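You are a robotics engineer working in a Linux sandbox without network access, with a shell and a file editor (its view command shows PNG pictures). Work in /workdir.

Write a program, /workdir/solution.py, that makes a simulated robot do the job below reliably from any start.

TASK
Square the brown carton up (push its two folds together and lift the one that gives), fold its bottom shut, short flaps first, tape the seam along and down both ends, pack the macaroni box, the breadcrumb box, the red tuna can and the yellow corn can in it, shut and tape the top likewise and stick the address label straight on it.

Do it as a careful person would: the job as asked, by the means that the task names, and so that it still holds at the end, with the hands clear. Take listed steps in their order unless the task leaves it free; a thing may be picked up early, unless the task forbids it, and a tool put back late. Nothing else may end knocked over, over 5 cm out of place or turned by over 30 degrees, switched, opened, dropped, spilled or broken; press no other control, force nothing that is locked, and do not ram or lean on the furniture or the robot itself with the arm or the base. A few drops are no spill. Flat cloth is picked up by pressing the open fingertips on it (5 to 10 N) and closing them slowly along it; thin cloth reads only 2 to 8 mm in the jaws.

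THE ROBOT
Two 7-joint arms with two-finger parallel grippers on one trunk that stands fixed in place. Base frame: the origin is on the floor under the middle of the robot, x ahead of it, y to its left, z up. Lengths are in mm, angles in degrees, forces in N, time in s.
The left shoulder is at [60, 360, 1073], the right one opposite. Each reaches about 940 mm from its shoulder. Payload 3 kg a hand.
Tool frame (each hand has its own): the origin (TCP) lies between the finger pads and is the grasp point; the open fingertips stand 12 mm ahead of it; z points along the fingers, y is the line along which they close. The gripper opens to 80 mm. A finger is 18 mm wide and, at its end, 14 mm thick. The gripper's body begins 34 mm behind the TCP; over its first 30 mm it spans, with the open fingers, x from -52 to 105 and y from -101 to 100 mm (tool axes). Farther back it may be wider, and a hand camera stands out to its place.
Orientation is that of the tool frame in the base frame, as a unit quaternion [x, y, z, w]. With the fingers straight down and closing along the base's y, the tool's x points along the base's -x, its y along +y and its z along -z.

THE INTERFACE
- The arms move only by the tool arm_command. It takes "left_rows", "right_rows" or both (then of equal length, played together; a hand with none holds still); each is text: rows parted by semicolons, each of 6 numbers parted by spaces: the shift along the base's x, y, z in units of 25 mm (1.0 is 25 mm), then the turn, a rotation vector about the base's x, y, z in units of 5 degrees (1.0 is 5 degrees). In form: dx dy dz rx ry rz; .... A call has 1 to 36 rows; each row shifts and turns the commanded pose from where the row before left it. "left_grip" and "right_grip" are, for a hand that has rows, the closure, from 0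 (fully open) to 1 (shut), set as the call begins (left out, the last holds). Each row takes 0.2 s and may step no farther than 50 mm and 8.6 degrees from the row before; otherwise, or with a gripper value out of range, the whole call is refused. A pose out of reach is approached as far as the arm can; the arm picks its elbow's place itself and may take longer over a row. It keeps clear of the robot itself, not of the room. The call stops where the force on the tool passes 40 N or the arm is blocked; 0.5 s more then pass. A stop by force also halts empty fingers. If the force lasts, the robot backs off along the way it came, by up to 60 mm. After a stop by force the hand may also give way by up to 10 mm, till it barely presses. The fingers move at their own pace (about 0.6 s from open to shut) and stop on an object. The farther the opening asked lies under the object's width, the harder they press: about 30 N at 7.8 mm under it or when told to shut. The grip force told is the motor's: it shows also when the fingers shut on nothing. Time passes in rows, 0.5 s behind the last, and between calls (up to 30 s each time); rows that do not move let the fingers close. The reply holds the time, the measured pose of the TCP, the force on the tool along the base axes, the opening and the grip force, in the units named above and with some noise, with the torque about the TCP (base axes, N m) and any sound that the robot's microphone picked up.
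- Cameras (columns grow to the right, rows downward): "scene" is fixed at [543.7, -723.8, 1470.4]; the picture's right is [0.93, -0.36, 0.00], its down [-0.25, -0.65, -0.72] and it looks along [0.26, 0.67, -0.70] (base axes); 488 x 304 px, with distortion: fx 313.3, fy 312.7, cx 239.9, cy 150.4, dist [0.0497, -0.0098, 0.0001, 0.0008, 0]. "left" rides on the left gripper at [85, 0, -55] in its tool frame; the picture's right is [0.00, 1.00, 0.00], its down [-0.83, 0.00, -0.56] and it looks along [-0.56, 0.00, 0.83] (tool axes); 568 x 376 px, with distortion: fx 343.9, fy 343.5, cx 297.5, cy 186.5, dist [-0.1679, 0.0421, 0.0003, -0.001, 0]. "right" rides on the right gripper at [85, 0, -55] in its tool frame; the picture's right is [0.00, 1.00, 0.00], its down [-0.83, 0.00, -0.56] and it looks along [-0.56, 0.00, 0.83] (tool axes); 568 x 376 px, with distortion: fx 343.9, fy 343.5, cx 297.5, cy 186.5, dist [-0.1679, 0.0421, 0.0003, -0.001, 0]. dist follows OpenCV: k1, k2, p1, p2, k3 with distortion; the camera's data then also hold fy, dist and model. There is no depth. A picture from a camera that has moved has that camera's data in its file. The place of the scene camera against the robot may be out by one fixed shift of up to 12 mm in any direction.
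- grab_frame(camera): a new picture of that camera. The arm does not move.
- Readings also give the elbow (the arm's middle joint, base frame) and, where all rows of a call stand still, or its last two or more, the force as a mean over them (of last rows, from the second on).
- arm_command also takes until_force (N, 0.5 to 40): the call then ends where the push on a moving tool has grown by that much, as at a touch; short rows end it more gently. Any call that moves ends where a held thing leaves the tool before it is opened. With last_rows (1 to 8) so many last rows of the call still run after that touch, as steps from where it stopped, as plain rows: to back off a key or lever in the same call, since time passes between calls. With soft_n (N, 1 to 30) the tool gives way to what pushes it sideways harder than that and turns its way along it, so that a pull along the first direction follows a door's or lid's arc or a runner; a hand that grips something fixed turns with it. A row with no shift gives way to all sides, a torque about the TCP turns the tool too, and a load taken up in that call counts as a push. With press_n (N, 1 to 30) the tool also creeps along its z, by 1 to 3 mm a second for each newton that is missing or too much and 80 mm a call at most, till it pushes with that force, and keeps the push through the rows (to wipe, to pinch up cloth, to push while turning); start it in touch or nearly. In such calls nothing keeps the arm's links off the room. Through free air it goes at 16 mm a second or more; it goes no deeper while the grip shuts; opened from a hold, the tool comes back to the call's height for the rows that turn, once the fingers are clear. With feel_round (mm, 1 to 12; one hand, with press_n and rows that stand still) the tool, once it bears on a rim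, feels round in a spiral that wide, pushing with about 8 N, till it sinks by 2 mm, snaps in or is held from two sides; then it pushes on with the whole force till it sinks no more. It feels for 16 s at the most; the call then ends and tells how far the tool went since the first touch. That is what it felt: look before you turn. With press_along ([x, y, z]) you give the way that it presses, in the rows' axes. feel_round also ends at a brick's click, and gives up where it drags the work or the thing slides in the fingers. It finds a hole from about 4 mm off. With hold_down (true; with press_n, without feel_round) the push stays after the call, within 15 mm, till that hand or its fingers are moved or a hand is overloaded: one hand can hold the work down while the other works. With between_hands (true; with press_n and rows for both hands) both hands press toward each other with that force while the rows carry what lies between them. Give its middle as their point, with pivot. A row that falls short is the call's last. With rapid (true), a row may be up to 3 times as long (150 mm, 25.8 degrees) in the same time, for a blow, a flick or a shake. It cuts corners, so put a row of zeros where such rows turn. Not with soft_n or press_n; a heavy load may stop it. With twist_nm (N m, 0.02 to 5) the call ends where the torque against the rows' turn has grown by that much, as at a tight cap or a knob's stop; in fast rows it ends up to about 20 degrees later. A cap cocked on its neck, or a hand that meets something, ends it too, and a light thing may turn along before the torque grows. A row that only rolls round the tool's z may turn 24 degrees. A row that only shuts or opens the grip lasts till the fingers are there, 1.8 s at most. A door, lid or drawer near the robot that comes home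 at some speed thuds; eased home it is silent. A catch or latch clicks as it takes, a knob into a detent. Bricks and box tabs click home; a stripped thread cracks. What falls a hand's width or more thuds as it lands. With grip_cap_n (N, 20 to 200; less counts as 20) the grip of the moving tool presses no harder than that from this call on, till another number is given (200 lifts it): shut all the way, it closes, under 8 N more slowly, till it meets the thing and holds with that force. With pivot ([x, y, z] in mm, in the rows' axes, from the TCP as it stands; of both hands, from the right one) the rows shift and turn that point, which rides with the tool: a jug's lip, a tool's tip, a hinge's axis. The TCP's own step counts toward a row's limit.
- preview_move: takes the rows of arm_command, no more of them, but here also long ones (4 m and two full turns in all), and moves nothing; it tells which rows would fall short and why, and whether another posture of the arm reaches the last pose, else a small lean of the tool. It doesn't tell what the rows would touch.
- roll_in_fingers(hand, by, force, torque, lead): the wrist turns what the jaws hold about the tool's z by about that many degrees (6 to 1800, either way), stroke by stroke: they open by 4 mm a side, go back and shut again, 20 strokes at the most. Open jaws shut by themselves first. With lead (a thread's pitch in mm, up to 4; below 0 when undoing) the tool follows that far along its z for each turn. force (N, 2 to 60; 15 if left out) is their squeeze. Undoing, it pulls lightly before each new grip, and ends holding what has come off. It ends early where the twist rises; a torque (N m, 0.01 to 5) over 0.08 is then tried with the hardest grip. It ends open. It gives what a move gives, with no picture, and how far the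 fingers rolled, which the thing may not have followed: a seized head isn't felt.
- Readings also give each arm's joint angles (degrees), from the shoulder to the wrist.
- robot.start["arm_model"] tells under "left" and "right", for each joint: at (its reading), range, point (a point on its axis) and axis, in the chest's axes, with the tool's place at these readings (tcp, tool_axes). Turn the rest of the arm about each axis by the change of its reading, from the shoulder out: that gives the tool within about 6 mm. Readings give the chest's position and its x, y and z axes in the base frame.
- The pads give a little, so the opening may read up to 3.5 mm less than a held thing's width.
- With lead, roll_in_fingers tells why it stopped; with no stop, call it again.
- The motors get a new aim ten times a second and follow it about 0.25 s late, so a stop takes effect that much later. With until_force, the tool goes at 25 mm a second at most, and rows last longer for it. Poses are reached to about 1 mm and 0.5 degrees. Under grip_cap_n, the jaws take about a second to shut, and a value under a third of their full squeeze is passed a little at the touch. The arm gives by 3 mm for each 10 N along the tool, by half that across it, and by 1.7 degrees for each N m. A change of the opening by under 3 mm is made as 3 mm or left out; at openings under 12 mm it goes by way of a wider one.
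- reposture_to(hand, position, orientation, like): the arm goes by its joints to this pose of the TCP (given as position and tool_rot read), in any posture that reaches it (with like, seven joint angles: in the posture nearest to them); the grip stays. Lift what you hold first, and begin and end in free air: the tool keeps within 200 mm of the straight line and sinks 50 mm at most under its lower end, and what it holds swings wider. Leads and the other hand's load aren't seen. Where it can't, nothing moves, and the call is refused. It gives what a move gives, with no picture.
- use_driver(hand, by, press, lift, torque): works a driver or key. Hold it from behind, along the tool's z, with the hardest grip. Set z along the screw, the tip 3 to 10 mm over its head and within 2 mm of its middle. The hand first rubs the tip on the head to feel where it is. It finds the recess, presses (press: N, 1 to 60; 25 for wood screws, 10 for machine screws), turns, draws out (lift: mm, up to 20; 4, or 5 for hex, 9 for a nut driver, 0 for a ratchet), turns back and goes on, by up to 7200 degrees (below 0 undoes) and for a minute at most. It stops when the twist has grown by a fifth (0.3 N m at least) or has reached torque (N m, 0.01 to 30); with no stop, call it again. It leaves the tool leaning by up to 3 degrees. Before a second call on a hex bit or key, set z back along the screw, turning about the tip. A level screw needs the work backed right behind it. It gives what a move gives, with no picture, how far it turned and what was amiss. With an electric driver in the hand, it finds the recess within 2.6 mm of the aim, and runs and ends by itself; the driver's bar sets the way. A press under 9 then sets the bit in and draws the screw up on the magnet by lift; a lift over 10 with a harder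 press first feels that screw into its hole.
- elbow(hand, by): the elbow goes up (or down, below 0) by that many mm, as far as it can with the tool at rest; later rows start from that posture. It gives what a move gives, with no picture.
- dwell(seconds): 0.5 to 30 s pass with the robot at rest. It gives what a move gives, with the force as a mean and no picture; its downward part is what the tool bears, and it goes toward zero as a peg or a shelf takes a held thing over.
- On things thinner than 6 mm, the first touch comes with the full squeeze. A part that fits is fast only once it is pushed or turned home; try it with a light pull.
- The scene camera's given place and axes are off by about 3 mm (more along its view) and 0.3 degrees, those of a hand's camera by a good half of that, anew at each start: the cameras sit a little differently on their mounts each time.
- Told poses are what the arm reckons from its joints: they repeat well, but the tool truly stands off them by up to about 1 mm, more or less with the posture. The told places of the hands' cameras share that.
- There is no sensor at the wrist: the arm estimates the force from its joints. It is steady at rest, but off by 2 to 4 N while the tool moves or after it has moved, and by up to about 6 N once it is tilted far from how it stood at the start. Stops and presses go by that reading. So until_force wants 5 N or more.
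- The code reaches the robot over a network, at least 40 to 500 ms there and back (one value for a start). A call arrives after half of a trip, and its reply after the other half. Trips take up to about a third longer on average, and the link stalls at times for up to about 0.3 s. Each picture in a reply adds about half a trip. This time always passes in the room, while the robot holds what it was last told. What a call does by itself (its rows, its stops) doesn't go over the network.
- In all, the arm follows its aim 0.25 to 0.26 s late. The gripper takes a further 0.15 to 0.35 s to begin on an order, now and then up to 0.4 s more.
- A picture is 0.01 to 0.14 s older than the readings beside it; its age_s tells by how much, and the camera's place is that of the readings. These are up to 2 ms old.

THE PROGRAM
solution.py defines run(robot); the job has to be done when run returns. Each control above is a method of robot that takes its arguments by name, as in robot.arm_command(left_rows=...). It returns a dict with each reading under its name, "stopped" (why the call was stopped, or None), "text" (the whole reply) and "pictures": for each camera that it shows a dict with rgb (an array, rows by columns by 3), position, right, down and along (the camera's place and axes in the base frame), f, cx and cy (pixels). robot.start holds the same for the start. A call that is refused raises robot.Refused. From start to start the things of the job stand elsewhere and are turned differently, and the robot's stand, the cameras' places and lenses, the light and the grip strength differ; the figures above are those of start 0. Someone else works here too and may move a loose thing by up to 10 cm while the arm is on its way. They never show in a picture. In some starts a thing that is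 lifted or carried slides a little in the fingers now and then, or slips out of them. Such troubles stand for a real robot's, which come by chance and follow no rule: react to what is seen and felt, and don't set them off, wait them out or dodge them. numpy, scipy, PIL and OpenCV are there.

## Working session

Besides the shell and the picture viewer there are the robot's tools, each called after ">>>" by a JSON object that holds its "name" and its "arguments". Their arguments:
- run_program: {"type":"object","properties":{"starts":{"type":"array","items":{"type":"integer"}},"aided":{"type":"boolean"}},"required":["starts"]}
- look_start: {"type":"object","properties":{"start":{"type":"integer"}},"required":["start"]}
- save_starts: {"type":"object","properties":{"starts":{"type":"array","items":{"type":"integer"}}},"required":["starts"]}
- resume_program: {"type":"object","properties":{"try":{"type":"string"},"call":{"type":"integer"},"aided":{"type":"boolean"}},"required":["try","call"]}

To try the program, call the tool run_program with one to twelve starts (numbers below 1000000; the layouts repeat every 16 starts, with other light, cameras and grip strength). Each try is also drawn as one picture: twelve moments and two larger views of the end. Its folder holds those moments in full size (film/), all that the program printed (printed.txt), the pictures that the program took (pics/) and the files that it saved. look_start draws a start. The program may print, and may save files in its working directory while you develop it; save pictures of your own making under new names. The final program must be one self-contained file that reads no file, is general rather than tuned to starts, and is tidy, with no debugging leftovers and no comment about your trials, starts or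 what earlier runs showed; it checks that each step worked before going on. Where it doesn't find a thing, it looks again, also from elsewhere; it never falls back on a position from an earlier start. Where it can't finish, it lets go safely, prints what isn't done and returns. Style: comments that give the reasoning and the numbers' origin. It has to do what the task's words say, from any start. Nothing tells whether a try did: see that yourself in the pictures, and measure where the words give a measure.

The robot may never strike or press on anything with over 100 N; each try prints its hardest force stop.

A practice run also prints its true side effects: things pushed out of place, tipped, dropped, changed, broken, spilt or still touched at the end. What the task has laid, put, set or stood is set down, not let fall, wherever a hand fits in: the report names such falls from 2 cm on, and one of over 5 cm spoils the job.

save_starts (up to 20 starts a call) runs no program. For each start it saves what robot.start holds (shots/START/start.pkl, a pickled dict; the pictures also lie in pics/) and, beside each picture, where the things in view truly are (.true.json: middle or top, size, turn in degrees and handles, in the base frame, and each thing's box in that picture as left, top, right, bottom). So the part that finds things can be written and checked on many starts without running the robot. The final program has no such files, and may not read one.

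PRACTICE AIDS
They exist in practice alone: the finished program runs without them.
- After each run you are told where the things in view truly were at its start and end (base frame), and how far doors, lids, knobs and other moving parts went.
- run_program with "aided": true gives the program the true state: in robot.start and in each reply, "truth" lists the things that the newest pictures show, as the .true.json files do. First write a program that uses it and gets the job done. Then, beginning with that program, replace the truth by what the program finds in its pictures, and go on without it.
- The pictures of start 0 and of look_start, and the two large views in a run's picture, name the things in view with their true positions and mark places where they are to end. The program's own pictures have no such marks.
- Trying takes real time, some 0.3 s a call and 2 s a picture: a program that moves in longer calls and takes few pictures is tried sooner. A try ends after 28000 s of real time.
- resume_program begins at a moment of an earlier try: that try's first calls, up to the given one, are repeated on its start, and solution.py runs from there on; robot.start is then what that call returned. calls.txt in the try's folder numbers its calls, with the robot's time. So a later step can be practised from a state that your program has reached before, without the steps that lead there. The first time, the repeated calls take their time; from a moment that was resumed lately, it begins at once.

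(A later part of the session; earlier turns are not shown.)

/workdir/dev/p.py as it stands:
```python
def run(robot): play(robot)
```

```bash
cd /workdir; dev/b p.py; cat dev/stubs.py
```

```text
# ---- logging of sight against truth
TRUTH={}
def _tr(s):
    TRUTH.clear()
    for t in s.last.get('truth',[]): TRUTH[t['name']]=t
_look=Job.look
def _lk(j,cam):
    v=_look(j,cam)
    for t in j.hands.shot.get('truth',[]): TRUTH[t['name']]=dict(t,n=j.hands.n)
    TRUTH['n']={'n':j.hands.n}
    truth(j.hands,'carton',' box',' can','gun','label')
    return v
Job.look=_lk
TN={MACARONI:'macaroni box',BREADCRUMBS:'breadcrumb box',TUNA:'red tuna can',CORN:'yellow corn can'}
def _t(n):
    t=TRUTH.get(n); return t if t and t['n']>=TRUTH['n']['n']-1 else None
def t_flat(views,guess=None):
    t=_t('brown carton'); return t and Frame((t['centre'][0],t['centre'][1],TABLE),t['yaw']+90).moved(0,-75,0)
def t_goods(views,name,guess=None):
    t=_t(TN[name]); return t and Frame(vec(*t['centre'])-Z*SIZES[name][2]/2,t['yaw'])
def t_gun(views,guess=None):
    t=_t('red tape gun'); return t and Frame(t['handles'][0],t['yaw'])
def t_label(views,guess=None):
    t=_t('address label'); return t and Frame(t['centre'],t['yaw']+90).moved(-57,0,0)
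def t_carton(views,guess,*a):
    t,b=_t('brown carton'),_t('brown carton back wall')
    return t and b and Frame((vec(*t['centre'])+b['centre'])/2*(1,1,0)+guess.origin*Z,t['yaw'])
t_tube=t_carton
_LAST=[None]; _bf=best_fit
def best_fit(*a,**k):
    _LAST[0]=_bf(*a,**k); return _LAST[0]
def _wrap(n):
    o=globals()['see_'+n]
    def w(views,*a):
        tag='SEE %s %s'%(n,a[0][:4] if n=='goods' else '')
        try: f=o(views,*a)
        except NotSeen as e: log(tag,'NOT',e); raise
        t=globals()['t_'+n](views,*a); l=_LAST[0]
        log(tag,f.origin,'y%.1f'%f.yaw,l.extras if len(l.extras) else '','q%.2f/%.2f/%d'%(l.edged,l.filled,l.points),'ERR %s %.1f'%(f.origin-t.origin,0 if getattr(f,'cylinder',0) else wrapped(f.yaw-t.yaw,180)) if t else '')
        return f
    globals()['see_'+n]=w
for _n in ('flat','goods','gun','label','carton','tube'): _wrap(_n)

def play(robot,until=None):
    import sys,types
    m=sys.modules['jobmod']=types.ModuleType('jobmod')
    for k in (Frame,Block,Eyes): k.__module__='jobmod'; setattr(m,k.__name__,k)
    job=Job(robot); first=0
    if _CK:
        first,state=restore(job.hands); job.__dict__.update(_pk.loads(state))
    for i,(name,step) in enumerate(job.steps()):
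        if i<first: continue
        log('STEP',i,name)
        try: step()
        except Exception as e:
            import traceback; log(traceback.format_exc()[-1200:]); print('FAILED',name,e)
            for c in (L,R,'scene'): robot.grab_frame(camera=c)
            break
        mark(job.hands,'s%d'%(i+1),(i+1,_pk.dumps({k:v for k,v in job.__dict__.items() if k!='hands'})))
        if i==until: break
    return job
def play0(robot):
    import sys,types
    m=sys.modules['jobmod']=types.ModuleType('jobmod')
    for k in (Frame,Block,Eyes): k.__module__='jobmod'; setattr(m,k.__name__,k)
    job=Job(robot); first,state=restore(job.hands); job.__dict__.update(_pk.loads(state)); return job
_sfg=see_fallen_gun
def see_fallen_gun(views):
    try: g=_sfg(views)
    except NotSeen as e: log('SEE fallen NOT',e); raise
    t=_t('red tape gun'); log('SEE fallen',g.origin,'y%.1f p%.1f r%.1f'%(g.yaw,g.pitch,g.roll),'ERR %s %.1f tilt %s'%(g.origin-t['handles'][0],wrapped(g.yaw-t['yaw']),t['tilt']) if t else '')
    return g
```

>>> {"name": "run_program", "arguments": {"starts": [101,102,104,105,106,107,112,113,114,115], "aided": true}}

```text
start 101: the program ran to its end; ended at 888 s after 339 calls; force stops 0; side effects: none; picture: runs/073_start101/film.png
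truly, at the start (base frame, mm): brown carton middle [723.0, -225.0, 752.0], turned -90.0 degrees; macaroni box middle [919.0, -110.0, 770.0], turned 51.0 degrees; brown carton inside top [678.0, -225.0, 828.0], turned -90.0 degrees; breadcrumb box middle [939.0, -292.0, 767.0], turned -68.0 degrees; red tuna can middle [752.0, 11.0, 769.0], turned -93.0 degrees; yellow corn can middle [634.0, 60.0, 771.0], turned 133.0 degrees; address label middle [848.0, 45.0, 825.0], turned -90.0 degrees; brown carton back bottom flap middle [634.0, -375.0, 761.0], turned to 0.0 degrees (shut 90.0, open 0.0); brown carton right bottom flap middle [638.0, -410.0, 754.0], turned to -0.0 degrees (shut 90.0, open 0.0); brown carton front bottom flap middle [634.0, -225.0, 752.0], turned to 0.0 degrees (shut 90.0, open 0.0); brown carton left bottom flap middle [638.0, -190.0, 758.0], turned to 0.0 degrees (shut 90.0, open 0.0); brown carton back wall middle [723.0, -375.0, 761.0], turned to 178.0 degrees (shut 90.0, open 0.0); brown carton right wall middle [723.0, -411.0, 754.0], turned to 2.0 degrees (shut 90.0, open 0.0); brown carton left wall middle [723.0, -190.0, 758.0], turned to 2.0 degrees (shut 90.0, open 0.0)
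truly, at the end (base frame, mm): brown carton middle [694.0, -251.0, 802.0], turned 179.0 degrees; address label middle [692.0, -141.0, 855.0], turned -91.0 degrees; brown carton right top flap middle [618.0, -172.0, 849.0], turned to 89.9 degrees (shut 90.0, open 0.0); brown carton back top flap middle [689.0, -136.0, 853.0], turned to 90.2 degrees (shut 90.0, open 0.0); brown carton front top flap middle [695.0, -213.0, 853.0], turned to 90.2 degrees (shut 90.0, open 0.0); brown carton right wall middle [580.0, -173.0, 802.0], turned to 87.5 degrees (shut 90.0, open 0.0); brown carton back wall middle [690.0, -98.0, 802.0], turned to 92.5 degrees (shut 90.0, open 0.0); brown carton left top flap middle [766.0, -177.0, 849.0], turned to 89.9 degrees (shut 90.0, open 0.0); brown carton left wall middle [804.0, -176.0, 802.0], turned to 87.5 degrees (shut 90.0, open 0.0)
truly, parts that move: brown carton back bottom flap turns from 90 (shut) to 0 (open) degrees: 0 at the start, -62.8 to 90.3 on the way, 90 at the end; brown carton right bottom flap turns from 90 (shut) to 0 (open) degrees: -0 at the start, -1.4 to 128.2 on the way, 89.7 at the end; brown carton front bottom flap turns from 90 (shut) to 0 (open) degrees: 0 at the start, -64 to 90.3 on the way, 90 at the end; brown carton left bottom flap turns from 90 (shut) to 0 (open) degrees: 0 at the start, 0 to 127.2 on the way, 89.7 at the end; brown carton back wall turns from 90 (shut) to 0 (open) degrees: 178 at the start, 45 to 178 on the way, 92.5 at the end; brown carton right wall turns from 90 (shut) to 0 (open) degrees: 2 at the start, 2 to 135 on the way, 87.5 at the end; brown carton left wall turns from 90 (shut) to 0 (open) degrees: 2 at the start, 2 to 135 on the way, 87.5 at the end; brown carton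 back top flap turns from 90 (shut) to 0 (open) degrees: 0 at the start, -83.1 to 90.3 on the way, 90.2 at the end

start 102: the program ran to its end; ended at 907 s after 326 calls; force stops 0; side effects: none; picture: runs/073_start102/film.png
truly, at the start (base frame, mm): brown carton middle [661.0, -131.0, 752.0], turned -73.0 degrees; macaroni box middle [926.0, -165.0, 770.0], turned 75.0 degrees; brown carton inside top [618.0, -144.0, 828.0], turned -73.0 degrees; breadcrumb box middle [920.0, -310.0, 767.0], turned 9.0 degrees; red tuna can middle [783.0, 64.0, 769.0], turned -161.0 degrees; yellow corn can middle [700.0, 169.0, 771.0], turned -120.0 degrees; address label middle [888.0, 78.0, 825.0], turned -92.0 degrees; brown carton back bottom flap middle [619.0, -300.0, 761.0], turned to 0.0 degrees (shut 90.0, open 0.0); brown carton left wall middle [651.0, -97.0, 758.0], turned to 2.0 degrees (shut 90.0, open 0.0); brown carton left top flap middle [732.0, -73.0, 758.0], turned to 0.0 degrees (shut 90.0, open 0.0); brown carton left bottom flap middle [570.0, -122.0, 758.0], turned to 0.0 degrees (shut 90.0, open 0.0); brown carton front bottom flap middle [576.0, -156.0, 752.0], turned to 0.0 degrees (shut 90.0, open 0.0); brown carton front top flap middle [746.0, -106.0, 752.0], turned to 0.0 degrees (shut 90.0, open 0.0); brown carton back wall middle [704.0, -275.0, 761.0], turned to 178.0 degrees (shut 90.0, open 0.0); label feeder middle [914.0, 77.0, 787.0], turned -92.0 degrees; brown carton back top flap middle [789.0, -249.0, 761.0], turned to 0.0 degrees (shut 90.0, open 0.0)
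truly, at the end (base frame, mm): brown carton middle [697.0, -206.0, 802.0], turned 179.0 degrees; address label middle [695.0, -97.0, 855.0], turned -91.0 degrees; brown carton right top flap middle [621.0, -127.0, 849.0], turned to 89.9 degrees (shut 90.0, open 0.0); brown carton back top flap middle [692.0, -91.0, 853.0], turned to 90.2 degrees (shut 90.0, open 0.0); brown carton front top flap middle [697.0, -168.0, 853.0], turned to 90.2 degrees (shut 90.0, open 0.0); brown carton right wall middle [583.0, -127.0, 802.0], turned to 87.5 degrees (shut 90.0, open 0.0); brown carton back wall middle [693.0, -53.0, 802.0], turned to 92.5 degrees (shut 90.0, open 0.0); brown carton left top flap middle [768.0, -132.0, 849.0], turned to 89.9 degrees (shut 90.0, open 0.0); brown carton left wall middle [807.0, -131.0, 802.0], turned to 87.5 degrees (shut 90.0, open 0.0)
truly, parts that move: brown carton back bottom flap turns from 90 (shut) to 0 (open) degrees: 0 at the start, -61.5 to 90.3 on the way, 90 at the end; brown carton left wall turns from 90 (shut) to 0 (open) degrees: 2 at the start, 2 to 135 on the way, 87.5 at the end; brown carton left top flap turns from 90 (shut) to 0 (open) degrees: 0 at the start, 0 to 123.3 on the way, 89.9 at the end; brown carton left bottom flap turns from 90 (shut) to 0 (open) degrees: 0 at the start, 0 to 125.1 on the way, 89.7 at the end; brown carton front bottom flap turns from 90 (shut) to 0 (open) degrees: 0 at the start, -63.8 to 90.3 on the way, 90 at the end; brown carton front top flap turns from 90 (shut) to 0 (open) degrees: 0 at the start, -83.1 to 90.3 on the way, 90.2 at the end; brown carton back wall turns from 90 (shut) to 0 (open) degrees: 178 at the start, 45 to 178 on the way, 92.5 at the end; brown carton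 back top flap turns from 90 (shut) to 0 (open) degrees: 0 at the start, -81.8 to 90.3 on the way, 90.2 at the end

start 104: the program ran to its end; ended at 601 s after 244 calls; force stops 0; side effects: kit tuna is still touched; picture: runs/073_start104/film.png
truly, at the start (base frame, mm): brown carton middle [706.0, -48.0, 752.0], turned -94.0 degrees; macaroni box middle [913.0, -88.0, 770.0], turned 174.0 degrees; brown carton inside top [661.0, -44.0, 828.0], turned -94.0 degrees; breadcrumb box middle [882.0, -182.0, 767.0], turned 9.0 degrees; red tuna can middle [649.0, 137.0, 769.0], turned 130.0 degrees; yellow corn can middle [915.0, 127.0, 771.0], turned 164.0 degrees; address label middle [756.0, 235.0, 825.0], turned -74.0 degrees; brown carton back bottom flap middle [606.0, -190.0, 761.0], turned to 0.0 degrees (shut 90.0, open 0.0); brown carton right bottom flap middle [607.0, -226.0, 754.0], turned to -0.0 degrees (shut 90.0, open 0.0); brown carton back wall middle [694.0, -197.0, 761.0], turned to 178.0 degrees (shut 90.0, open 0.0); brown carton right wall middle [692.0, -232.0, 754.0], turned to 2.0 degrees (shut 90.0, open 0.0); label feeder middle [781.0, 242.0, 787.0], turned -74.0 degrees; brown carton front bottom flap middle [617.0, -41.0, 752.0], turned to 0.0 degrees (shut 90.0, open 0.0); brown carton back top flap middle [783.0, -204.0, 761.0], turned to 0.0 degrees (shut 90.0, open 0.0); brown carton right top flap middle [776.0, -239.0, 754.0], turned to -0.0 degrees (shut 90.0, open 0.0); brown carton left bottom flap middle [624.0, -6.0, 758.0], turned to 0.0 degrees (shut 90.0, open 0.0)
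truly, at the end (base frame, mm): brown carton middle [679.0, -121.0, 802.0], turned 179.0 degrees; macaroni box middle [754.0, -34.0, 777.0], turned -90.0 degrees; brown carton inside top [681.0, -45.0, 758.0], turned 179.0 degrees; breadcrumb box middle [674.0, -41.0, 771.0], turned 88.0 degrees; red tuna can middle [690.0, -57.0, 987.0], turned 145.0 degrees; yellow corn can middle [584.0, 262.0, 771.0], turned -92.0 degrees; address label middle [756.0, 235.0, 825.0], turned -74.0 degrees; brown carton front top flap middle [678.0, -149.0, 879.0], turned to -46.2 degrees (shut 90.0, open 0.0); brown carton left top flap middle [789.0, -47.0, 887.0], turned to 0.0 degrees (shut 90.0, open 0.0); brown carton right top flap middle [566.0, -42.0, 887.0], turned to -0.1 degrees (shut 90.0, open 0.0); brown carton back top flap middle [677.0, 60.0, 879.0], turned to -46.2 degrees (shut 90.0, open 0.0); brown carton back wall middle [676.0, 32.0, 802.0], turned to 92.5 degrees (shut 90.0, open 0.0); brown carton left wall middle [789.0, -47.0, 802.0], turned to 87.5 degrees (shut 90.0, open 0.0); brown carton right wall middle [566.0, -42.0, 802.0], turned to 87.5 degrees (shut 90.0, open 0.0); brown carton front bottom flap middle [680.0, -83.0, 752.0], turned to 90.1 degrees (shut 90.0, open 0.0); brown carton back bottom flap middle [675.0, -6.0, 752.0], turned to 90.1 degrees (shut 90.0, open 0.0)
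truly, parts that move: brown carton back bottom flap turns from 90 (shut) to 0 (open) degrees: 0 at the start, -62.4 to 90.3 on the way, 90.1 at the end; brown carton right bottom flap turns from 90 (shut) to 0 (open) degrees: -0 at the start, -1.4 to 127.8 on the way, 89.8 at the end; brown carton back wall turns from 90 (shut) to 0 (open) degrees: 178 at the start, 45 to 178 on the way, 92.5 at the end; brown carton right wall turns from 90 (shut) to 0 (open) degrees: 2 at the start, 2 to 135 on the way, 87.5 at the end; brown carton front bottom flap turns from 90 (shut) to 0 (open) degrees: 0 at the start, -63.3 to 90.3 on the way, 90.1 at the end; brown carton back top flap turns from 90 (shut) to 0 (open) degrees: 0 at the start, -83.2 to 1 on the way, -46.2 at the end; brown carton right top flap turns from 90 (shut) to 0 (open) degrees: -0 at the start, -0.1 to -0 on the way, -0.1 at the end; brown carton left bottom flap turns from 90 (shut) to 0 (open) degrees: 0 at the start, 0 to 125.6 on the way, 89.8 at the end
FAILED pack the tuna can a pose was out of reach

start 105: the program ran to its end; ended at 864 s after 349 calls; force stops 0; side effects: none; picture: runs/073_start105/film.png
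truly, at the start (base frame, mm): macaroni box middle [915.0, -171.0, 770.0], turned -85.0 degrees; brown carton inside top [679.0, -191.0, 828.0], turned -101.0 degrees; breadcrumb box middle [902.0, -356.0, 767.0], turned -27.0 degrees; red tuna can middle [761.0, -2.0, 769.0], turned -95.0 degrees; yellow corn can middle [658.0, 84.0, 771.0], turned -166.0 degrees; address label middle [905.0, 82.0, 825.0], turned -79.0 degrees; brown carton back bottom flap middle [608.0, -330.0, 761.0], turned to 0.0 degrees (shut 90.0, open 0.0); brown carton right bottom flap middle [605.0, -365.0, 754.0], turned to -0.0 degrees (shut 90.0, open 0.0); brown carton back wall middle [695.0, -347.0, 761.0], turned to 178.0 degrees (shut 90.0, open 0.0); brown carton right wall middle [688.0, -382.0, 754.0], turned to 2.0 degrees (shut 90.0, open 0.0); brown carton front bottom flap middle [636.0, -183.0, 752.0], turned to 0.0 degrees (shut 90.0, open 0.0); brown carton back top flap middle [782.0, -364.0, 761.0], turned to 0.0 degrees (shut 90.0, open 0.0); brown carton left bottom flap middle [646.0, -149.0, 758.0], turned to 0.0 degrees (shut 90.0, open 0.0); brown carton left wall middle [730.0, -165.0, 758.0], turned to 2.0 degrees (shut 90.0, open 0.0); red tape gun middle [746.0, -553.0, 779.0], turned 11.0 degrees; brown carton front top flap middle [810.0, -217.0, 752.0], turned to 0.0 degrees (shut 90.0, open 0.0)
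truly, at the end (base frame, mm): brown carton middle [693.0, -249.0, 802.0], turned 178.0 degrees; address label middle [691.0, -140.0, 855.0], turned -92.0 degrees; brown carton right top flap middle [618.0, -168.0, 849.0], turned to 89.9 degrees (shut 90.0, open 0.0); brown carton back top flap middle [690.0, -133.0, 853.0], turned to 90.2 degrees (shut 90.0, open 0.0); brown carton front top flap middle [694.0, -211.0, 853.0], turned to 90.2 degrees (shut 90.0, open 0.0); brown carton right wall middle [580.0, -169.0, 802.0], turned to 87.4 degrees (shut 90.0, open 0.0); brown carton back wall middle [691.0, -95.0, 802.0], turned to 92.6 degrees (shut 90.0, open 0.0); brown carton left top flap middle [766.0, -175.0, 849.0], turned to 89.9 degrees (shut 90.0, open 0.0); brown carton left wall middle [804.0, -175.0, 802.0], turned to 87.4 degrees (shut 90.0, open 0.0)
truly, parts that move: brown carton back bottom flap turns from 90 (shut) to 0 (open) degrees: 0 at the start, -63.2 to 90.3 on the way, 90 at the end; brown carton right bottom flap turns from 90 (shut) to 0 (open) degrees: -0 at the start, -2.1 to 123.7 on the way, 89.7 at the end; brown carton back wall turns from 90 (shut) to 0 (open) degrees: 178 at the start, 45 to 178 on the way, 92.6 at the end; brown carton right wall turns from 90 (shut) to 0 (open) degrees: 2 at the start, 2 to 135 on the way, 87.4 at the end; brown carton front bottom flap turns from 90 (shut) to 0 (open) degrees: 0 at the start, -63.6 to 90.3 on the way, 90 at the end; brown carton back top flap turns from 90 (shut) to 0 (open) degrees: 0 at the start, -84.8 to 90.3 on the way, 90.2 at the end; brown carton left bottom flap turns from 90 (shut) to 0 (open) degrees: 0 at the start, 0 to 128.7 on the way, 89.7 at the end; brown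 carton left wall turns from 90 (shut) to 0 (open) degrees: 2 at the start, 2 to 135 on the way, 87.4 at the end

start 106: the program ran to its end; ended at 884 s after 354 calls; force stops 0; side effects: none; picture: runs/073_start106/film.png
truly, at the start (base frame, mm): brown carton middle [723.0, -175.0, 752.0], turned -90.0 degrees; macaroni box middle [918.0, -100.0, 770.0], turned -87.0 degrees; brown carton inside top [678.0, -175.0, 828.0], turned -90.0 degrees; breadcrumb box middle [916.0, -215.0, 767.0], turned -178.0 degrees; red tuna can middle [691.0, 9.0, 769.0], turned -167.0 degrees; yellow corn can middle [601.0, -8.0, 771.0], turned 174.0 degrees; address label middle [848.0, 95.0, 825.0], turned -90.0 degrees; brown carton back bottom flap middle [634.0, -325.0, 761.0], turned to 0.0 degrees (shut 90.0, open 0.0); brown carton front bottom flap middle [634.0, -175.0, 752.0], turned to 0.0 degrees (shut 90.0, open 0.0); brown carton left bottom flap middle [638.0, -140.0, 758.0], turned to 0.0 degrees (shut 90.0, open 0.0); label feeder middle [874.0, 95.0, 787.0], turned -90.0 degrees; brown carton right bottom flap middle [638.0, -360.0, 754.0], turned to -0.0 degrees (shut 90.0, open 0.0); brown carton back wall middle [723.0, -325.0, 761.0], turned to 178.0 degrees (shut 90.0, open 0.0); brown carton left wall middle [723.0, -140.0, 758.0], turned to 2.0 degrees (shut 90.0, open 0.0); brown carton left top flap middle [808.0, -140.0, 758.0], turned to 0.0 degrees (shut 90.0, open 0.0); brown carton back top flap middle [812.0, -325.0, 761.0], turned to 0.0 degrees (shut 90.0, open 0.0)
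truly, at the end (base frame, mm): brown carton middle [679.0, -251.0, 802.0], turned 180.0 degrees; address label middle [672.0, -142.0, 855.0], turned -91.0 degrees; brown carton right top flap middle [602.0, -173.0, 849.0], turned to 89.9 degrees (shut 90.0, open 0.0); brown carton back top flap middle [673.0, -136.0, 853.0], turned to 90.2 degrees (shut 90.0, open 0.0); brown carton front top flap middle [679.0, -213.0, 853.0], turned to 90.2 degrees (shut 90.0, open 0.0); brown carton right wall middle [564.0, -174.0, 802.0], turned to 87.6 degrees (shut 90.0, open 0.0); brown carton back wall middle [673.0, -98.0, 802.0], turned to 92.4 degrees (shut 90.0, open 0.0); brown carton left top flap middle [749.0, -176.0, 849.0], turned to 89.9 degrees (shut 90.0, open 0.0); brown carton left wall middle [788.0, -175.0, 802.0], turned to 87.6 degrees (shut 90.0, open 0.0)
truly, parts that move: brown carton back bottom flap turns from 90 (shut) to 0 (open) degrees: 0 at the start, -62.1 to 90.3 on the way, 90 at the end; brown carton front bottom flap turns from 90 (shut) to 0 (open) degrees: 0 at the start, -62.2 to 90.3 on the way, 90 at the end; brown carton left bottom flap turns from 90 (shut) to 0 (open) degrees: 0 at the start, 0 to 126.9 on the way, 89.7 at the end; brown carton right bottom flap turns from 90 (shut) to 0 (open) degrees: -0 at the start, -0.6 to 121.4 on the way, 89.7 at the end; brown carton back wall turns from 90 (shut) to 0 (open) degrees: 178 at the start, 45 to 178 on the way, 92.4 at the end; brown carton left wall turns from 90 (shut) to 0 (open) degrees: 2 at the start, 2 to 135 on the way, 87.6 at the end; brown carton left top flap turns from 90 (shut) to 0 (open) degrees: 0 at the start, 0 to 117.5 on the way, 89.9 at the end; brown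 carton back top flap turns from 90 (shut) to 0 (open) degrees: 0 at the start, -82 to 90.3 on the way, 90.2 at the end

start 107: the program ran to its end; ended at 848 s after 338 calls; force stops 0; side effects: none; picture: runs/073_start107/film.png
truly, at the start (base frame, mm): brown carton middle [723.0, -125.0, 752.0], turned -90.0 degrees; macaroni box middle [917.0, -98.0, 770.0], turned 162.0 degrees; brown carton inside top [678.0, -125.0, 828.0], turned -90.0 degrees; breadcrumb box middle [922.0, -239.0, 767.0], turned 145.0 degrees; red tuna can middle [578.0, 109.0, 769.0], turned 2.0 degrees; yellow corn can middle [645.0, 199.0, 771.0], turned 38.0 degrees; address label middle [848.0, 145.0, 825.0], turned -90.0 degrees; brown carton back bottom flap middle [634.0, -275.0, 761.0], turned to 0.0 degrees (shut 90.0, open 0.0); brown carton front bottom flap middle [634.0, -125.0, 752.0], turned to 0.0 degrees (shut 90.0, open 0.0); brown carton right bottom flap middle [638.0, -310.0, 754.0], turned to -0.0 degrees (shut 90.0, open 0.0); brown carton left bottom flap middle [638.0, -90.0, 758.0], turned to 0.0 degrees (shut 90.0, open 0.0); brown carton back wall middle [723.0, -275.0, 761.0], turned to 178.0 degrees (shut 90.0, open 0.0); brown carton right wall middle [723.0, -311.0, 754.0], turned to 2.0 degrees (shut 90.0, open 0.0); brown carton left wall middle [723.0, -90.0, 758.0], turned to 2.0 degrees (shut 90.0, open 0.0); brown carton back top flap middle [812.0, -275.0, 761.0], turned to 0.0 degrees (shut 90.0, open 0.0); brown carton right top flap middle [808.0, -310.0, 754.0], turned to -0.0 degrees (shut 90.0, open 0.0)
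truly, at the end (base frame, mm): brown carton middle [644.0, -204.0, 802.0], turned 179.0 degrees; address label middle [641.0, -92.0, 855.0], turned -91.0 degrees; brown carton right top flap middle [569.0, -123.0, 849.0], turned to 89.9 degrees (shut 90.0, open 0.0); brown carton back top flap middle [640.0, -88.0, 853.0], turned to 90.2 degrees (shut 90.0, open 0.0); brown carton front top flap middle [645.0, -165.0, 853.0], turned to 90.2 degrees (shut 90.0, open 0.0); brown carton right wall middle [531.0, -124.0, 802.0], turned to 87.5 degrees (shut 90.0, open 0.0); brown carton back wall middle [641.0, -50.0, 802.0], turned to 92.5 degrees (shut 90.0, open 0.0); brown carton left top flap middle [716.0, -130.0, 849.0], turned to 89.9 degrees (shut 90.0, open 0.0); brown carton back bottom flap middle [640.0, -88.0, 752.0], turned to 90.0 degrees (shut 90.0, open 0.0); brown carton left wall middle [754.0, -129.0, 802.0], turned to 87.5 degrees (shut 90.0, open 0.0)
truly, parts that move: brown carton back bottom flap turns from 90 (shut) to 0 (open) degrees: 0 at the start, -62.6 to 90.3 on the way, 90 at the end; brown carton front bottom flap turns from 90 (shut) to 0 (open) degrees: 0 at the start, -62.9 to 90.3 on the way, 90 at the end; brown carton right bottom flap turns from 90 (shut) to 0 (open) degrees: -0 at the start, -1.5 to 126.3 on the way, 89.7 at the end; brown carton left bottom flap turns from 90 (shut) to 0 (open) degrees: 0 at the start, 0 to 127.8 on the way, 89.7 at the end; brown carton back wall turns from 90 (shut) to 0 (open) degrees: 178 at the start, 45 to 178 on the way, 92.5 at the end; brown carton right wall turns from 90 (shut) to 0 (open) degrees: 2 at the start, 2 to 135 on the way, 87.5 at the end; brown carton left wall turns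 from 90 (shut) to 0 (open) degrees: 2 at the start, 2 to 135 on the way, 87.5 at the end; brown carton back top flap turns from 90 (shut) to 0 (open) degrees: 0 at the start, -82.2 to 90.3 on the way, 90.2 at the end

start 112: the program ran to its end; ended at 887 s after 343 calls; force stops 0; side effects: none; picture: runs/073_start112/film.png
truly, at the start (base frame, mm): brown carton middle [718.0, -132.0, 752.0], turned -92.0 degrees; macaroni box middle [911.0, -155.0, 770.0], turned 178.0 degrees; brown carton inside top [673.0, -130.0, 828.0], turned -92.0 degrees; breadcrumb box middle [900.0, -293.0, 767.0], turned -114.0 degrees; red tuna can middle [740.0, 150.0, 769.0], turned 91.0 degrees; yellow corn can middle [752.0, 65.0, 771.0], turned -135.0 degrees; address label middle [853.0, 62.0, 825.0], turned -94.0 degrees; brown carton back bottom flap middle [623.0, -278.0, 761.0], turned to 0.0 degrees (shut 90.0, open 0.0); brown carton back wall middle [711.0, -282.0, 761.0], turned to 178.0 degrees (shut 90.0, open 0.0); brown carton front bottom flap middle [629.0, -128.0, 752.0], turned to 0.0 degrees (shut 90.0, open 0.0); brown carton left bottom flap middle [634.0, -93.0, 758.0], turned to 0.0 degrees (shut 90.0, open 0.0); brown carton left wall middle [719.0, -97.0, 758.0], turned to 2.0 degrees (shut 90.0, open 0.0); brown carton back top flap middle [800.0, -285.0, 761.0], turned to 0.0 degrees (shut 90.0, open 0.0); red tape gun middle [772.0, -468.0, 779.0], turned 15.0 degrees; label feeder middle [879.0, 61.0, 787.0], turned -94.0 degrees; brown carton left top flap middle [804.0, -100.0, 758.0], turned to 0.0 degrees (shut 90.0, open 0.0)
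truly, at the end (base frame, mm): brown carton middle [693.0, -209.0, 802.0], turned 178.0 degrees; address label middle [692.0, -97.0, 855.0], turned -92.0 degrees; brown carton right top flap middle [619.0, -128.0, 849.0], turned to 89.9 degrees (shut 90.0, open 0.0); brown carton back top flap middle [690.0, -93.0, 853.0], turned to 90.2 degrees (shut 90.0, open 0.0); brown carton front top flap middle [694.0, -171.0, 853.0], turned to 90.2 degrees (shut 90.0, open 0.0); brown carton right wall middle [581.0, -129.0, 802.0], turned to 87.5 degrees (shut 90.0, open 0.0); brown carton back wall middle [692.0, -55.0, 802.0], turned to 92.5 degrees (shut 90.0, open 0.0); brown carton left top flap middle [766.0, -136.0, 849.0], turned to 89.9 degrees (shut 90.0, open 0.0); brown carton left wall middle [804.0, -135.0, 802.0], turned to 87.5 degrees (shut 90.0, open 0.0)
truly, parts that move: brown carton back bottom flap turns from 90 (shut) to 0 (open) degrees: 0 at the start, -62.6 to 90.3 on the way, 90 at the end; brown carton back wall turns from 90 (shut) to 0 (open) degrees: 178 at the start, 45 to 178 on the way, 92.5 at the end; brown carton front bottom flap turns from 90 (shut) to 0 (open) degrees: 0 at the start, -63.4 to 90.3 on the way, 90 at the end; brown carton left bottom flap turns from 90 (shut) to 0 (open) degrees: 0 at the start, 0 to 127 on the way, 89.7 at the end; brown carton left wall turns from 90 (shut) to 0 (open) degrees: 2 at the start, 2 to 135 on the way, 87.5 at the end; brown carton back top flap turns from 90 (shut) to 0 (open) degrees: 0 at the start, -82.7 to 90.3 on the way, 90.2 at the end; brown carton left top flap turns from 90 (shut) to 0 (open) degrees: 0 at the start, 0 to 123.9 on the way, 89.9 at the end; brown carton front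 top flap turns from 90 (shut) to 0 (open) degrees: 0 at the start, -82.4 to 90.3 on the way, 90.2 at the end

start 113: the program ran to its end; ended at 908 s after 370 calls; force stops 0; side effects: none; picture: runs/073_start113/film.png
truly, at the start (base frame, mm): brown carton middle [723.0, -275.0, 752.0], turned -90.0 degrees; macaroni box middle [915.0, -227.0, 770.0], turned -168.0 degrees; brown carton inside top [678.0, -275.0, 828.0], turned -90.0 degrees; breadcrumb box middle [909.0, -411.0, 767.0], turned -99.0 degrees; red tuna can middle [589.0, -2.0, 769.0], turned 174.0 degrees; yellow corn can middle [741.0, -17.0, 771.0], turned 44.0 degrees; address label middle [848.0, -5.0, 825.0], turned -90.0 degrees; brown carton back bottom flap middle [634.0, -425.0, 761.0], turned to 0.0 degrees (shut 90.0, open 0.0); brown carton front bottom flap middle [634.0, -275.0, 752.0], turned to 0.0 degrees (shut 90.0, open 0.0); brown carton right bottom flap middle [638.0, -460.0, 754.0], turned to -0.0 degrees (shut 90.0, open 0.0); brown carton left bottom flap middle [638.0, -240.0, 758.0], turned to 0.0 degrees (shut 90.0, open 0.0); brown carton back wall middle [723.0, -425.0, 761.0], turned to 178.0 degrees (shut 90.0, open 0.0); brown carton left wall middle [723.0, -240.0, 758.0], turned to 2.0 degrees (shut 90.0, open 0.0); brown carton back top flap middle [812.0, -425.0, 761.0], turned to 0.0 degrees (shut 90.0, open 0.0); brown carton front top flap middle [812.0, -275.0, 752.0], turned to 0.0 degrees (shut 90.0, open 0.0); brown carton left top flap middle [808.0, -240.0, 758.0], turned to 0.0 degrees (shut 90.0, open 0.0)
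truly, at the end (base frame, mm): brown carton middle [696.0, -250.0, 802.0], turned 179.0 degrees; address label middle [694.0, -139.0, 855.0], turned -91.0 degrees; brown carton right top flap middle [620.0, -170.0, 849.0], turned to 89.9 degrees (shut 90.0, open 0.0); brown carton back top flap middle [691.0, -134.0, 853.0], turned to 90.2 degrees (shut 90.0, open 0.0); brown carton front top flap middle [697.0, -212.0, 853.0], turned to 90.2 degrees (shut 90.0, open 0.0); brown carton right wall middle [582.0, -171.0, 802.0], turned to 87.5 degrees (shut 90.0, open 0.0); brown carton back wall middle [692.0, -96.0, 802.0], turned to 92.5 degrees (shut 90.0, open 0.0); brown carton left top flap middle [768.0, -176.0, 849.0], turned to 89.9 degrees (shut 90.0, open 0.0); brown carton left wall middle [806.0, -175.0, 802.0], turned to 87.5 degrees (shut 90.0, open 0.0)
truly, parts that move: brown carton back bottom flap turns from 90 (shut) to 0 (open) degrees: 0 at the start, -61.7 to 90.3 on the way, 90 at the end; brown carton front bottom flap turns from 90 (shut) to 0 (open) degrees: 0 at the start, -63.1 to 90.3 on the way, 90 at the end; brown carton right bottom flap turns from 90 (shut) to 0 (open) degrees: -0 at the start, -1.4 to 126.1 on the way, 89.7 at the end; brown carton left bottom flap turns from 90 (shut) to 0 (open) degrees: 0 at the start, 0 to 125.6 on the way, 89.7 at the end; brown carton back wall turns from 90 (shut) to 0 (open) degrees: 178 at the start, 45 to 178 on the way, 92.5 at the end; brown carton left wall turns from 90 (shut) to 0 (open) degrees: 2 at the start, 2 to 135 on the way, 87.5 at the end; brown carton back top flap turns from 90 (shut) to 0 (open) degrees: 0 at the start, -82.3 to 90.3 on the way, 90.2 at the end; brown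 carton front top flap turns from 90 (shut) to 0 (open) degrees: 0 at the start, -83 to 90.3 on the way, 90.2 at the end

start 114: the program ran to its end; ended at 895 s after 333 calls; force stops 0; side effects: none; picture: runs/073_start114/film.png
truly, at the start (base frame, mm): brown carton middle [688.0, -141.0, 752.0], turned -74.0 degrees; macaroni box middle [721.0, 25.0, 770.0], turned 3.0 degrees; brown carton inside top [646.0, -153.0, 828.0], turned -74.0 degrees; breadcrumb box middle [924.0, -219.0, 767.0], turned 150.0 degrees; red tuna can middle [631.0, 216.0, 769.0], turned 33.0 degrees; yellow corn can middle [762.0, 115.0, 771.0], turned -27.0 degrees; address label middle [879.0, 51.0, 825.0], turned -105.0 degrees; brown carton front bottom flap middle [603.0, -166.0, 752.0], turned to 0.0 degrees (shut 90.0, open 0.0); brown carton left bottom flap middle [597.0, -131.0, 758.0], turned to 0.0 degrees (shut 90.0, open 0.0); brown carton back bottom flap middle [646.0, -310.0, 761.0], turned to 0.0 degrees (shut 90.0, open 0.0); brown carton right bottom flap middle [659.0, -342.0, 754.0], turned to -0.0 degrees (shut 90.0, open 0.0); brown carton left wall middle [678.0, -107.0, 758.0], turned to 2.0 degrees (shut 90.0, open 0.0); brown carton back wall middle [731.0, -284.0, 761.0], turned to 178.0 degrees (shut 90.0, open 0.0); brown carton left top flap middle [760.0, -83.0, 758.0], turned to 0.0 degrees (shut 90.0, open 0.0); brown carton front top flap middle [774.0, -116.0, 752.0], turned to 0.0 degrees (shut 90.0, open 0.0); brown carton back top flap middle [816.0, -259.0, 761.0], turned to 0.0 degrees (shut 90.0, open 0.0)
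truly, at the end (base frame, mm): brown carton middle [683.0, -211.0, 802.0], turned 179.0 degrees; address label middle [678.0, -99.0, 855.0], turned -92.0 degrees; brown carton right top flap middle [608.0, -131.0, 849.0], turned to 89.9 degrees (shut 90.0, open 0.0); brown carton back top flap middle [679.0, -95.0, 853.0], turned to 90.2 degrees (shut 90.0, open 0.0); brown carton front top flap middle [684.0, -173.0, 853.0], turned to 90.2 degrees (shut 90.0, open 0.0); brown carton right wall middle [569.0, -132.0, 802.0], turned to 87.5 degrees (shut 90.0, open 0.0); brown carton back wall middle [680.0, -57.0, 802.0], turned to 92.5 degrees (shut 90.0, open 0.0); brown carton left top flap middle [755.0, -137.0, 849.0], turned to 89.9 degrees (shut 90.0, open 0.0); brown carton left wall middle [793.0, -136.0, 802.0], turned to 87.5 degrees (shut 90.0, open 0.0)
truly, parts that move: brown carton front bottom flap turns from 90 (shut) to 0 (open) degrees: 0 at the start, -62.2 to 90.3 on the way, 90 at the end; brown carton left bottom flap turns from 90 (shut) to 0 (open) degrees: 0 at the start, 0 to 123.6 on the way, 89.7 at the end; brown carton back bottom flap turns from 90 (shut) to 0 (open) degrees: 0 at the start, -62.7 to 90.3 on the way, 90 at the end; brown carton right bottom flap turns from 90 (shut) to 0 (open) degrees: -0 at the start, -0.6 to 128.3 on the way, 89.7 at the end; brown carton left wall turns from 90 (shut) to 0 (open) degrees: 2 at the start, 2 to 135 on the way, 87.5 at the end; brown carton back wall turns from 90 (shut) to 0 (open) degrees: 178 at the start, 45 to 178 on the way, 92.5 at the end; brown carton left top flap turns from 90 (shut) to 0 (open) degrees: 0 at the start, 0 to 121 on the way, 89.9 at the end; brown carton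 front top flap turns from 90 (shut) to 0 (open) degrees: 0 at the start, -83 to 90.3 on the way, 90.2 at the end

start 115: the program ran to its end; ended at 990 s after 354 calls; force stops 0; side effects: none; picture: runs/073_start115/film.png
truly, at the start (base frame, mm): brown carton middle [723.0, -25.0, 752.0], turned -90.0 degrees; macaroni box middle [893.0, 37.0, 770.0], turned 79.0 degrees; brown carton inside top [678.0, -25.0, 828.0], turned -90.0 degrees; breadcrumb box middle [928.0, -194.0, 767.0], turned -89.0 degrees; red tuna can middle [689.0, 276.0, 769.0], turned 143.0 degrees; yellow corn can middle [588.0, 251.0, 771.0], turned 16.0 degrees; address label middle [848.0, 245.0, 825.0], turned -90.0 degrees; brown carton back bottom flap middle [634.0, -175.0, 761.0], turned to 0.0 degrees (shut 90.0, open 0.0); brown carton back wall middle [723.0, -175.0, 761.0], turned to 178.0 degrees (shut 90.0, open 0.0); red tape gun middle [747.0, -396.0, 779.0], turned 10.0 degrees; brown carton back top flap middle [812.0, -175.0, 761.0], turned to 0.0 degrees (shut 90.0, open 0.0); brown carton front bottom flap middle [634.0, -25.0, 752.0], turned to 0.0 degrees (shut 90.0, open 0.0); brown carton left bottom flap middle [638.0, 10.0, 758.0], turned to 0.0 degrees (shut 90.0, open 0.0); brown carton left wall middle [723.0, 10.0, 758.0], turned to 2.0 degrees (shut 90.0, open 0.0); brown carton front top flap middle [812.0, -25.0, 752.0], turned to 0.0 degrees (shut 90.0, open 0.0); label feeder middle [874.0, 245.0, 787.0], turned -90.0 degrees
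truly, at the end (base frame, mm): brown carton middle [653.0, -99.0, 802.0], turned 177.0 degrees; address label middle [653.0, 12.0, 855.0], turned -93.0 degrees; brown carton right top flap middle [581.0, -17.0, 849.0], turned to 89.9 degrees (shut 90.0, open 0.0); brown carton back top flap middle [654.0, 17.0, 853.0], turned to 90.2 degrees (shut 90.0, open 0.0); brown carton front top flap middle [655.0, -61.0, 853.0], turned to 90.2 degrees (shut 90.0, open 0.0); brown carton right wall middle [543.0, -16.0, 802.0], turned to 87.7 degrees (shut 90.0, open 0.0); brown carton back wall middle [656.0, 55.0, 802.0], turned to 92.3 degrees (shut 90.0, open 0.0); brown carton left top flap middle [728.0, -27.0, 849.0], turned to 89.9 degrees (shut 90.0, open 0.0); brown carton back bottom flap middle [654.0, 17.0, 752.0], turned to 90.0 degrees (shut 90.0, open 0.0); brown carton left wall middle [766.0, -28.0, 802.0], turned to 87.7 degrees (shut 90.0, open 0.0)
truly, parts that move: brown carton back bottom flap turns from 90 (shut) to 0 (open) degrees: 0 at the start, -63 to 90.3 on the way, 90 at the end; brown carton back wall turns from 90 (shut) to 0 (open) degrees: 178 at the start, 45 to 178 on the way, 92.3 at the end; brown carton back top flap turns from 90 (shut) to 0 (open) degrees: 0 at the start, -83.2 to 90.3 on the way, 90.2 at the end; brown carton front bottom flap turns from 90 (shut) to 0 (open) degrees: 0 at the start, -62.8 to 90.3 on the way, 90 at the end; brown carton left bottom flap turns from 90 (shut) to 0 (open) degrees: 0 at the start, 0 to 127.9 on the way, 89.7 at the end; brown carton left wall turns from 90 (shut) to 0 (open) degrees: 2 at the start, 2 to 135 on the way, 87.7 at the end; brown carton front top flap turns from 90 (shut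) to 0 (open) degrees: 0 at the start, -82.4 to 90.3 on the way, 90.2 at the end; brown carton right bottom flap turns from 90 (shut) to 0 (open) degrees: -0 at the start, -0 to 127.9 on the way, 89.7 at the end
```

```bash
cd /workdir; N=5 dev/sum 073; W=170 dev/s 073_start104 | tail -32
```

```text
== 073_start101: 
== 073_start102: 
== 073_start104: FAILED pack the tuna can a pose was out of reach 
SEE label  NOT did not see the label
SEE label  NOT did not see the label
    raise Stopped(reply['stopped'] or 'a pose was out of reach')
== 073_start105: 
== 073_start106: 
== 073_start107: 
#19 t33 r shift_goo:1053 e99.4/87 843 -255 899 g4 heard: thud | stopped in row 23 (right hand): the held thing left the tool
#277 t700 r gun_to_ca:1543 e55.8/0 718 -412 813 g0 stopped in row 5 (right hand): the held thing left the tool
SEE fallen NOT one picture does not show how high the tape gun lies
== 073_start112: 
== 073_start113: 
#224 t538 r pick:1013 e19.6/0 828 -336 841 g0 stopped in row 5 (right hand): the held thing left the tool
#310 t764 r gun_to_ca:1544 e256.5/114 728 -387 1008 g0 stopped in row 5 (right hand): the held thing left the tool
SEE fallen NOT one picture does not show how high the tape gun lies
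== 073_start114: 
== 073_start115: 
#139 t386 r gun_to_ca:1544 e420.0/120 710 -381 962 g0 stopped in row 4 (right hand): the held thing left the tool
SEE fallen NOT one picture does not show how high the tape gun lies
#219 t545 r pick:1010 e1.0/0 828 -190 812 F 0 -1 0 g65 
#220 t547 r pick:1011 e1.0/0 828 -171 783 F 0 -0 -0 g65 
#221 t548 r pick:1011 e0.4/0 828 -171 784 F -1 -1 -0 g48 
#222 t550 r pick:1013 e0.7/0 828 -214 859 F -0 -0 -0 g48 
#223 t553 r pack:1649 e0.9/0 688 -21 990 F -0 -0 0 g48 
#224 t555 r pack:1650 e1.2/0 688 -21 933 F 0 -1 -0 g48 
#225 t559 r pack:1651 e1.5/0 676 -22 853 F -0 -0 -0 g48 
#226 t562 r lay:1685 e0.7/0 673 -22 788 F 0 -0 1 g48 
#227 t563 r lay:1686 e0.9/0 673 -21 786 F -1 -0 -0 g62 
#228 t567 r pack:1658 e1.2/0 676 -21 993 F 0 -0 -1 g62 
#229 t569 r travel_al:956 e1.1/0 676 -85 1000 F -0 -0 0 g80 
#229 t569 l travel_al:956 e0.5/0 519 294 1100 F -1 0 -0 g80 
#230 pic right
MARK s11 call 230 real 745
STEP 11 pack the tuna can
#231 t574 l look_at_c:932 e0.7/0 541 100 1116 F -1 -0 -1 g80 
#231 t574 r look_at_c:932 e0.6/0 541 -190 1116 F -2 -0 -0 g80 
#232 pic left
#233 pic right
SEE carton [677 -44 854.5] y-1 [-46 -45 -0 -0 -1.6] q0.92/0.98/404 ERR [ 0 -0 0. ] -0.2
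#234 t581 l travel_al:956 e1.6/0 587 251 866 F -1 0 0 g80 
#234 t581 r travel_al:956 e1.2/0 520 -386 1099 F -0 -0 0 g80 
#235 pic left
SEE goods tuna [629 182. 750. ] y76 q1.00/1.00/95 ERR [ 0 -1. 0. ] 0.0
#236 t585 l pick:1010 e0.8/0 611 208 818 F -1 2 -1 g71 
#237 t587 l pick:1011 e0.8/0 626 183 787 F -0 1 -0 g71 
#238 t589 l pick:1011 e1.1/0 626 183 788 F -0 1 -1 g54 
#239 t591 l pick:1013 e0.4/0 593 242 866 F -2 -0 -2 g54 
#241 t600 l pack:1649 e21.6/14 684 -54 1005 F -2 0 -1 g54 left hand out of reach, approached as far as the arm can: row 4 (row 4: joint 1, 7 at its end (1 is at the shoul
Traceback (most recent call last):
<run_path>.Stopped: a pose was out of reach
```

```bash
cd /workdir; grep -v TRUTH runs/073_start104/log.txt | grep -E "^#(2[0-4][0-9]|1[0-9][0-9]|[0-9][0-9]?) t[0-9]+ l" | sed 's/ F .* q / q /' | awk 'NR%4==0' | cut -c1-130 | tail -32; grep "^#24[01]" runs/073_start104/log.txt; grep "^#23[1-9] t[0-9]* l" runs/073_start104/log.txt | sed 's/ F .* q / q /'
```

```text
#7 t10 l pick:1011 e0.8/0.1 648.6 137.5 781.3 q 8 40 12 107 -14 33 -60 
#11 t19 l shift_goo:1053 e0.4/0.3 628.7 182.8 782.1 q 16 35 0 115 -1 29 18 
#17 t32 l travel_al:956 e0.7/0.3 864.2 154.7 856.8 q -4 58 23 77 -17 14 -191 
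#22 t40 l pick:1013 e1.0/0.4 873.3 150.6 856.0 q -4 61 24 73 -19 16 -190 
#26 t50 l shift_goo:1055 e0.6/0.1 572.1 220.6 839.6 q 46 25 -23 125 -37 43 -50 
#39 t72 l from_abov:889 e1.3/0.1 620.7 0.6 1130.9 q 48 20 -19 82 7 77 28 
#59 t118 l travel_al:956 e1.8/0.6 521.6 295.3 1100.1 q 36 -17 -26 130 -8 65 15 
#76 t155 l lift_fold:1251 e14.1/0.9 664.7 118.8 763.2 q 30 44 -9 101 12 34 -76 
#82 t175 l bend_past:1274 e1.5/0.2 552.4 -84.2 771.1 q 107 83 -56 114 30 -7 63 
#89 t207 l reposture_to 535.8 99.3 1168.0 q 30 -6 -2 113 1 68 -17 
#95 t220 l quarter_t:1307 e4.9/0.4 688.1 83.5 898.3 q 11 50 -6 82 74 90 98 
#101 t236 l crease_sh:1329 e1.4/0.4 647.4 111.1 981.1 q 16 23 -9 112 83 71 47 
#106 t270 l look_at_c:932 e1.0/0.4 504.2 88.5 1188.1 q 33 -11 -2 115 1 69 -13 
#119 t293 l spread_lo:1376 e0.3/0.2 671.1 11.9 997.9 q -3 35 40 89 -17 58 -51 
#124 t308 l reposture_to 536.5 99.8 1189.1 q 25 -7 2 111 2 70 -17 
#132 t328 l shut_long:1406 e6.8/0.1 627.5 -14.4 943.1 q 29 27 -5 108 78 50 57 
#149 t372 l tape:1442 e10.2/0.5 600.1 -43.9 943.1 q 42 24 -1 110 121 9 52 
#164 t422 l look_at_c:932 e1.7/0.4 537.4 95.8 1187.2 q 27 -6 0 110 2 70 -17 
#173 t445 l quarter_t:1306 e5.1/0.3 700.0 48.6 905.2 q 19 48 -10 82 78 84 86 
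#177 t457 l quarter_t:1303 e1.5/0.0 642.5 63.2 905.5 q 22 32 -8 121 129 76 -67 
#181 t466 l quarter_t:1308 e1.1/0.5 707.3 86.8 910.4 q 19 39 -11 96 83 70 49 
#188 t481 l spread_lo:1376 e1.0/0.3 668.9 11.4 925.7 q 2 38 31 92 -15 50 -54 
#195 t498 l travel_al:956 e0.6/0.2 520.0 293.9 1100.0 q -19 -17 25 131 7 64 1 
#229 t569 l travel_al:956 e0.5/0.0 519.6 294.6 1100.2 q -18 -17 24 131 7 64 1 
#237 t587 l pick:1011 e0.8/0.2 626.7 183.1 787.6 q 134 -59 -124 119 -106 25 -125 
#241 t600 l pack:1649 e21.6/14.0 684.8 -54.2 1005.2 F -2.6 0.9 -1.2 T 0.04 0.03 0.00 g54.1 q 163 -46 -121 94 -31 35 118 left hand out of reach, approached as far as the arm can: row 4 (row 4: joint 1, 7 at its end (1 is at the shoulder); short by 7.0 mm and 6.0 degrees)
#231 t574 l look_at_c:932 e0.7/0.1 541.6 100.1 1116.5 q -5 -5 32 119 5 60 -20 
#234 t581 l travel_al:956 e1.6/0.2 587.3 251.9 866.1 q 153 -20 -147 144 -15 -7 -193 
#236 t585 l pick:1010 e0.8/0.1 611.9 208.9 818.7 q 128 -53 -122 125 -102 23 -128 
#237 t587 l pick:1011 e0.8/0.2 626.7 183.1 787.6 q 134 -59 -124 119 -106 25 -125 
#238 t589 l pick:1011 e1.1/0.2 626.7 183.0 788.0 q 134 -59 -124 119 -106 25 -125 
#239 t591 l pick:1013 e0.4/0.2 593.8 242.2 866.1 q 117 -45 -116 133 -92 20 -136 
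```

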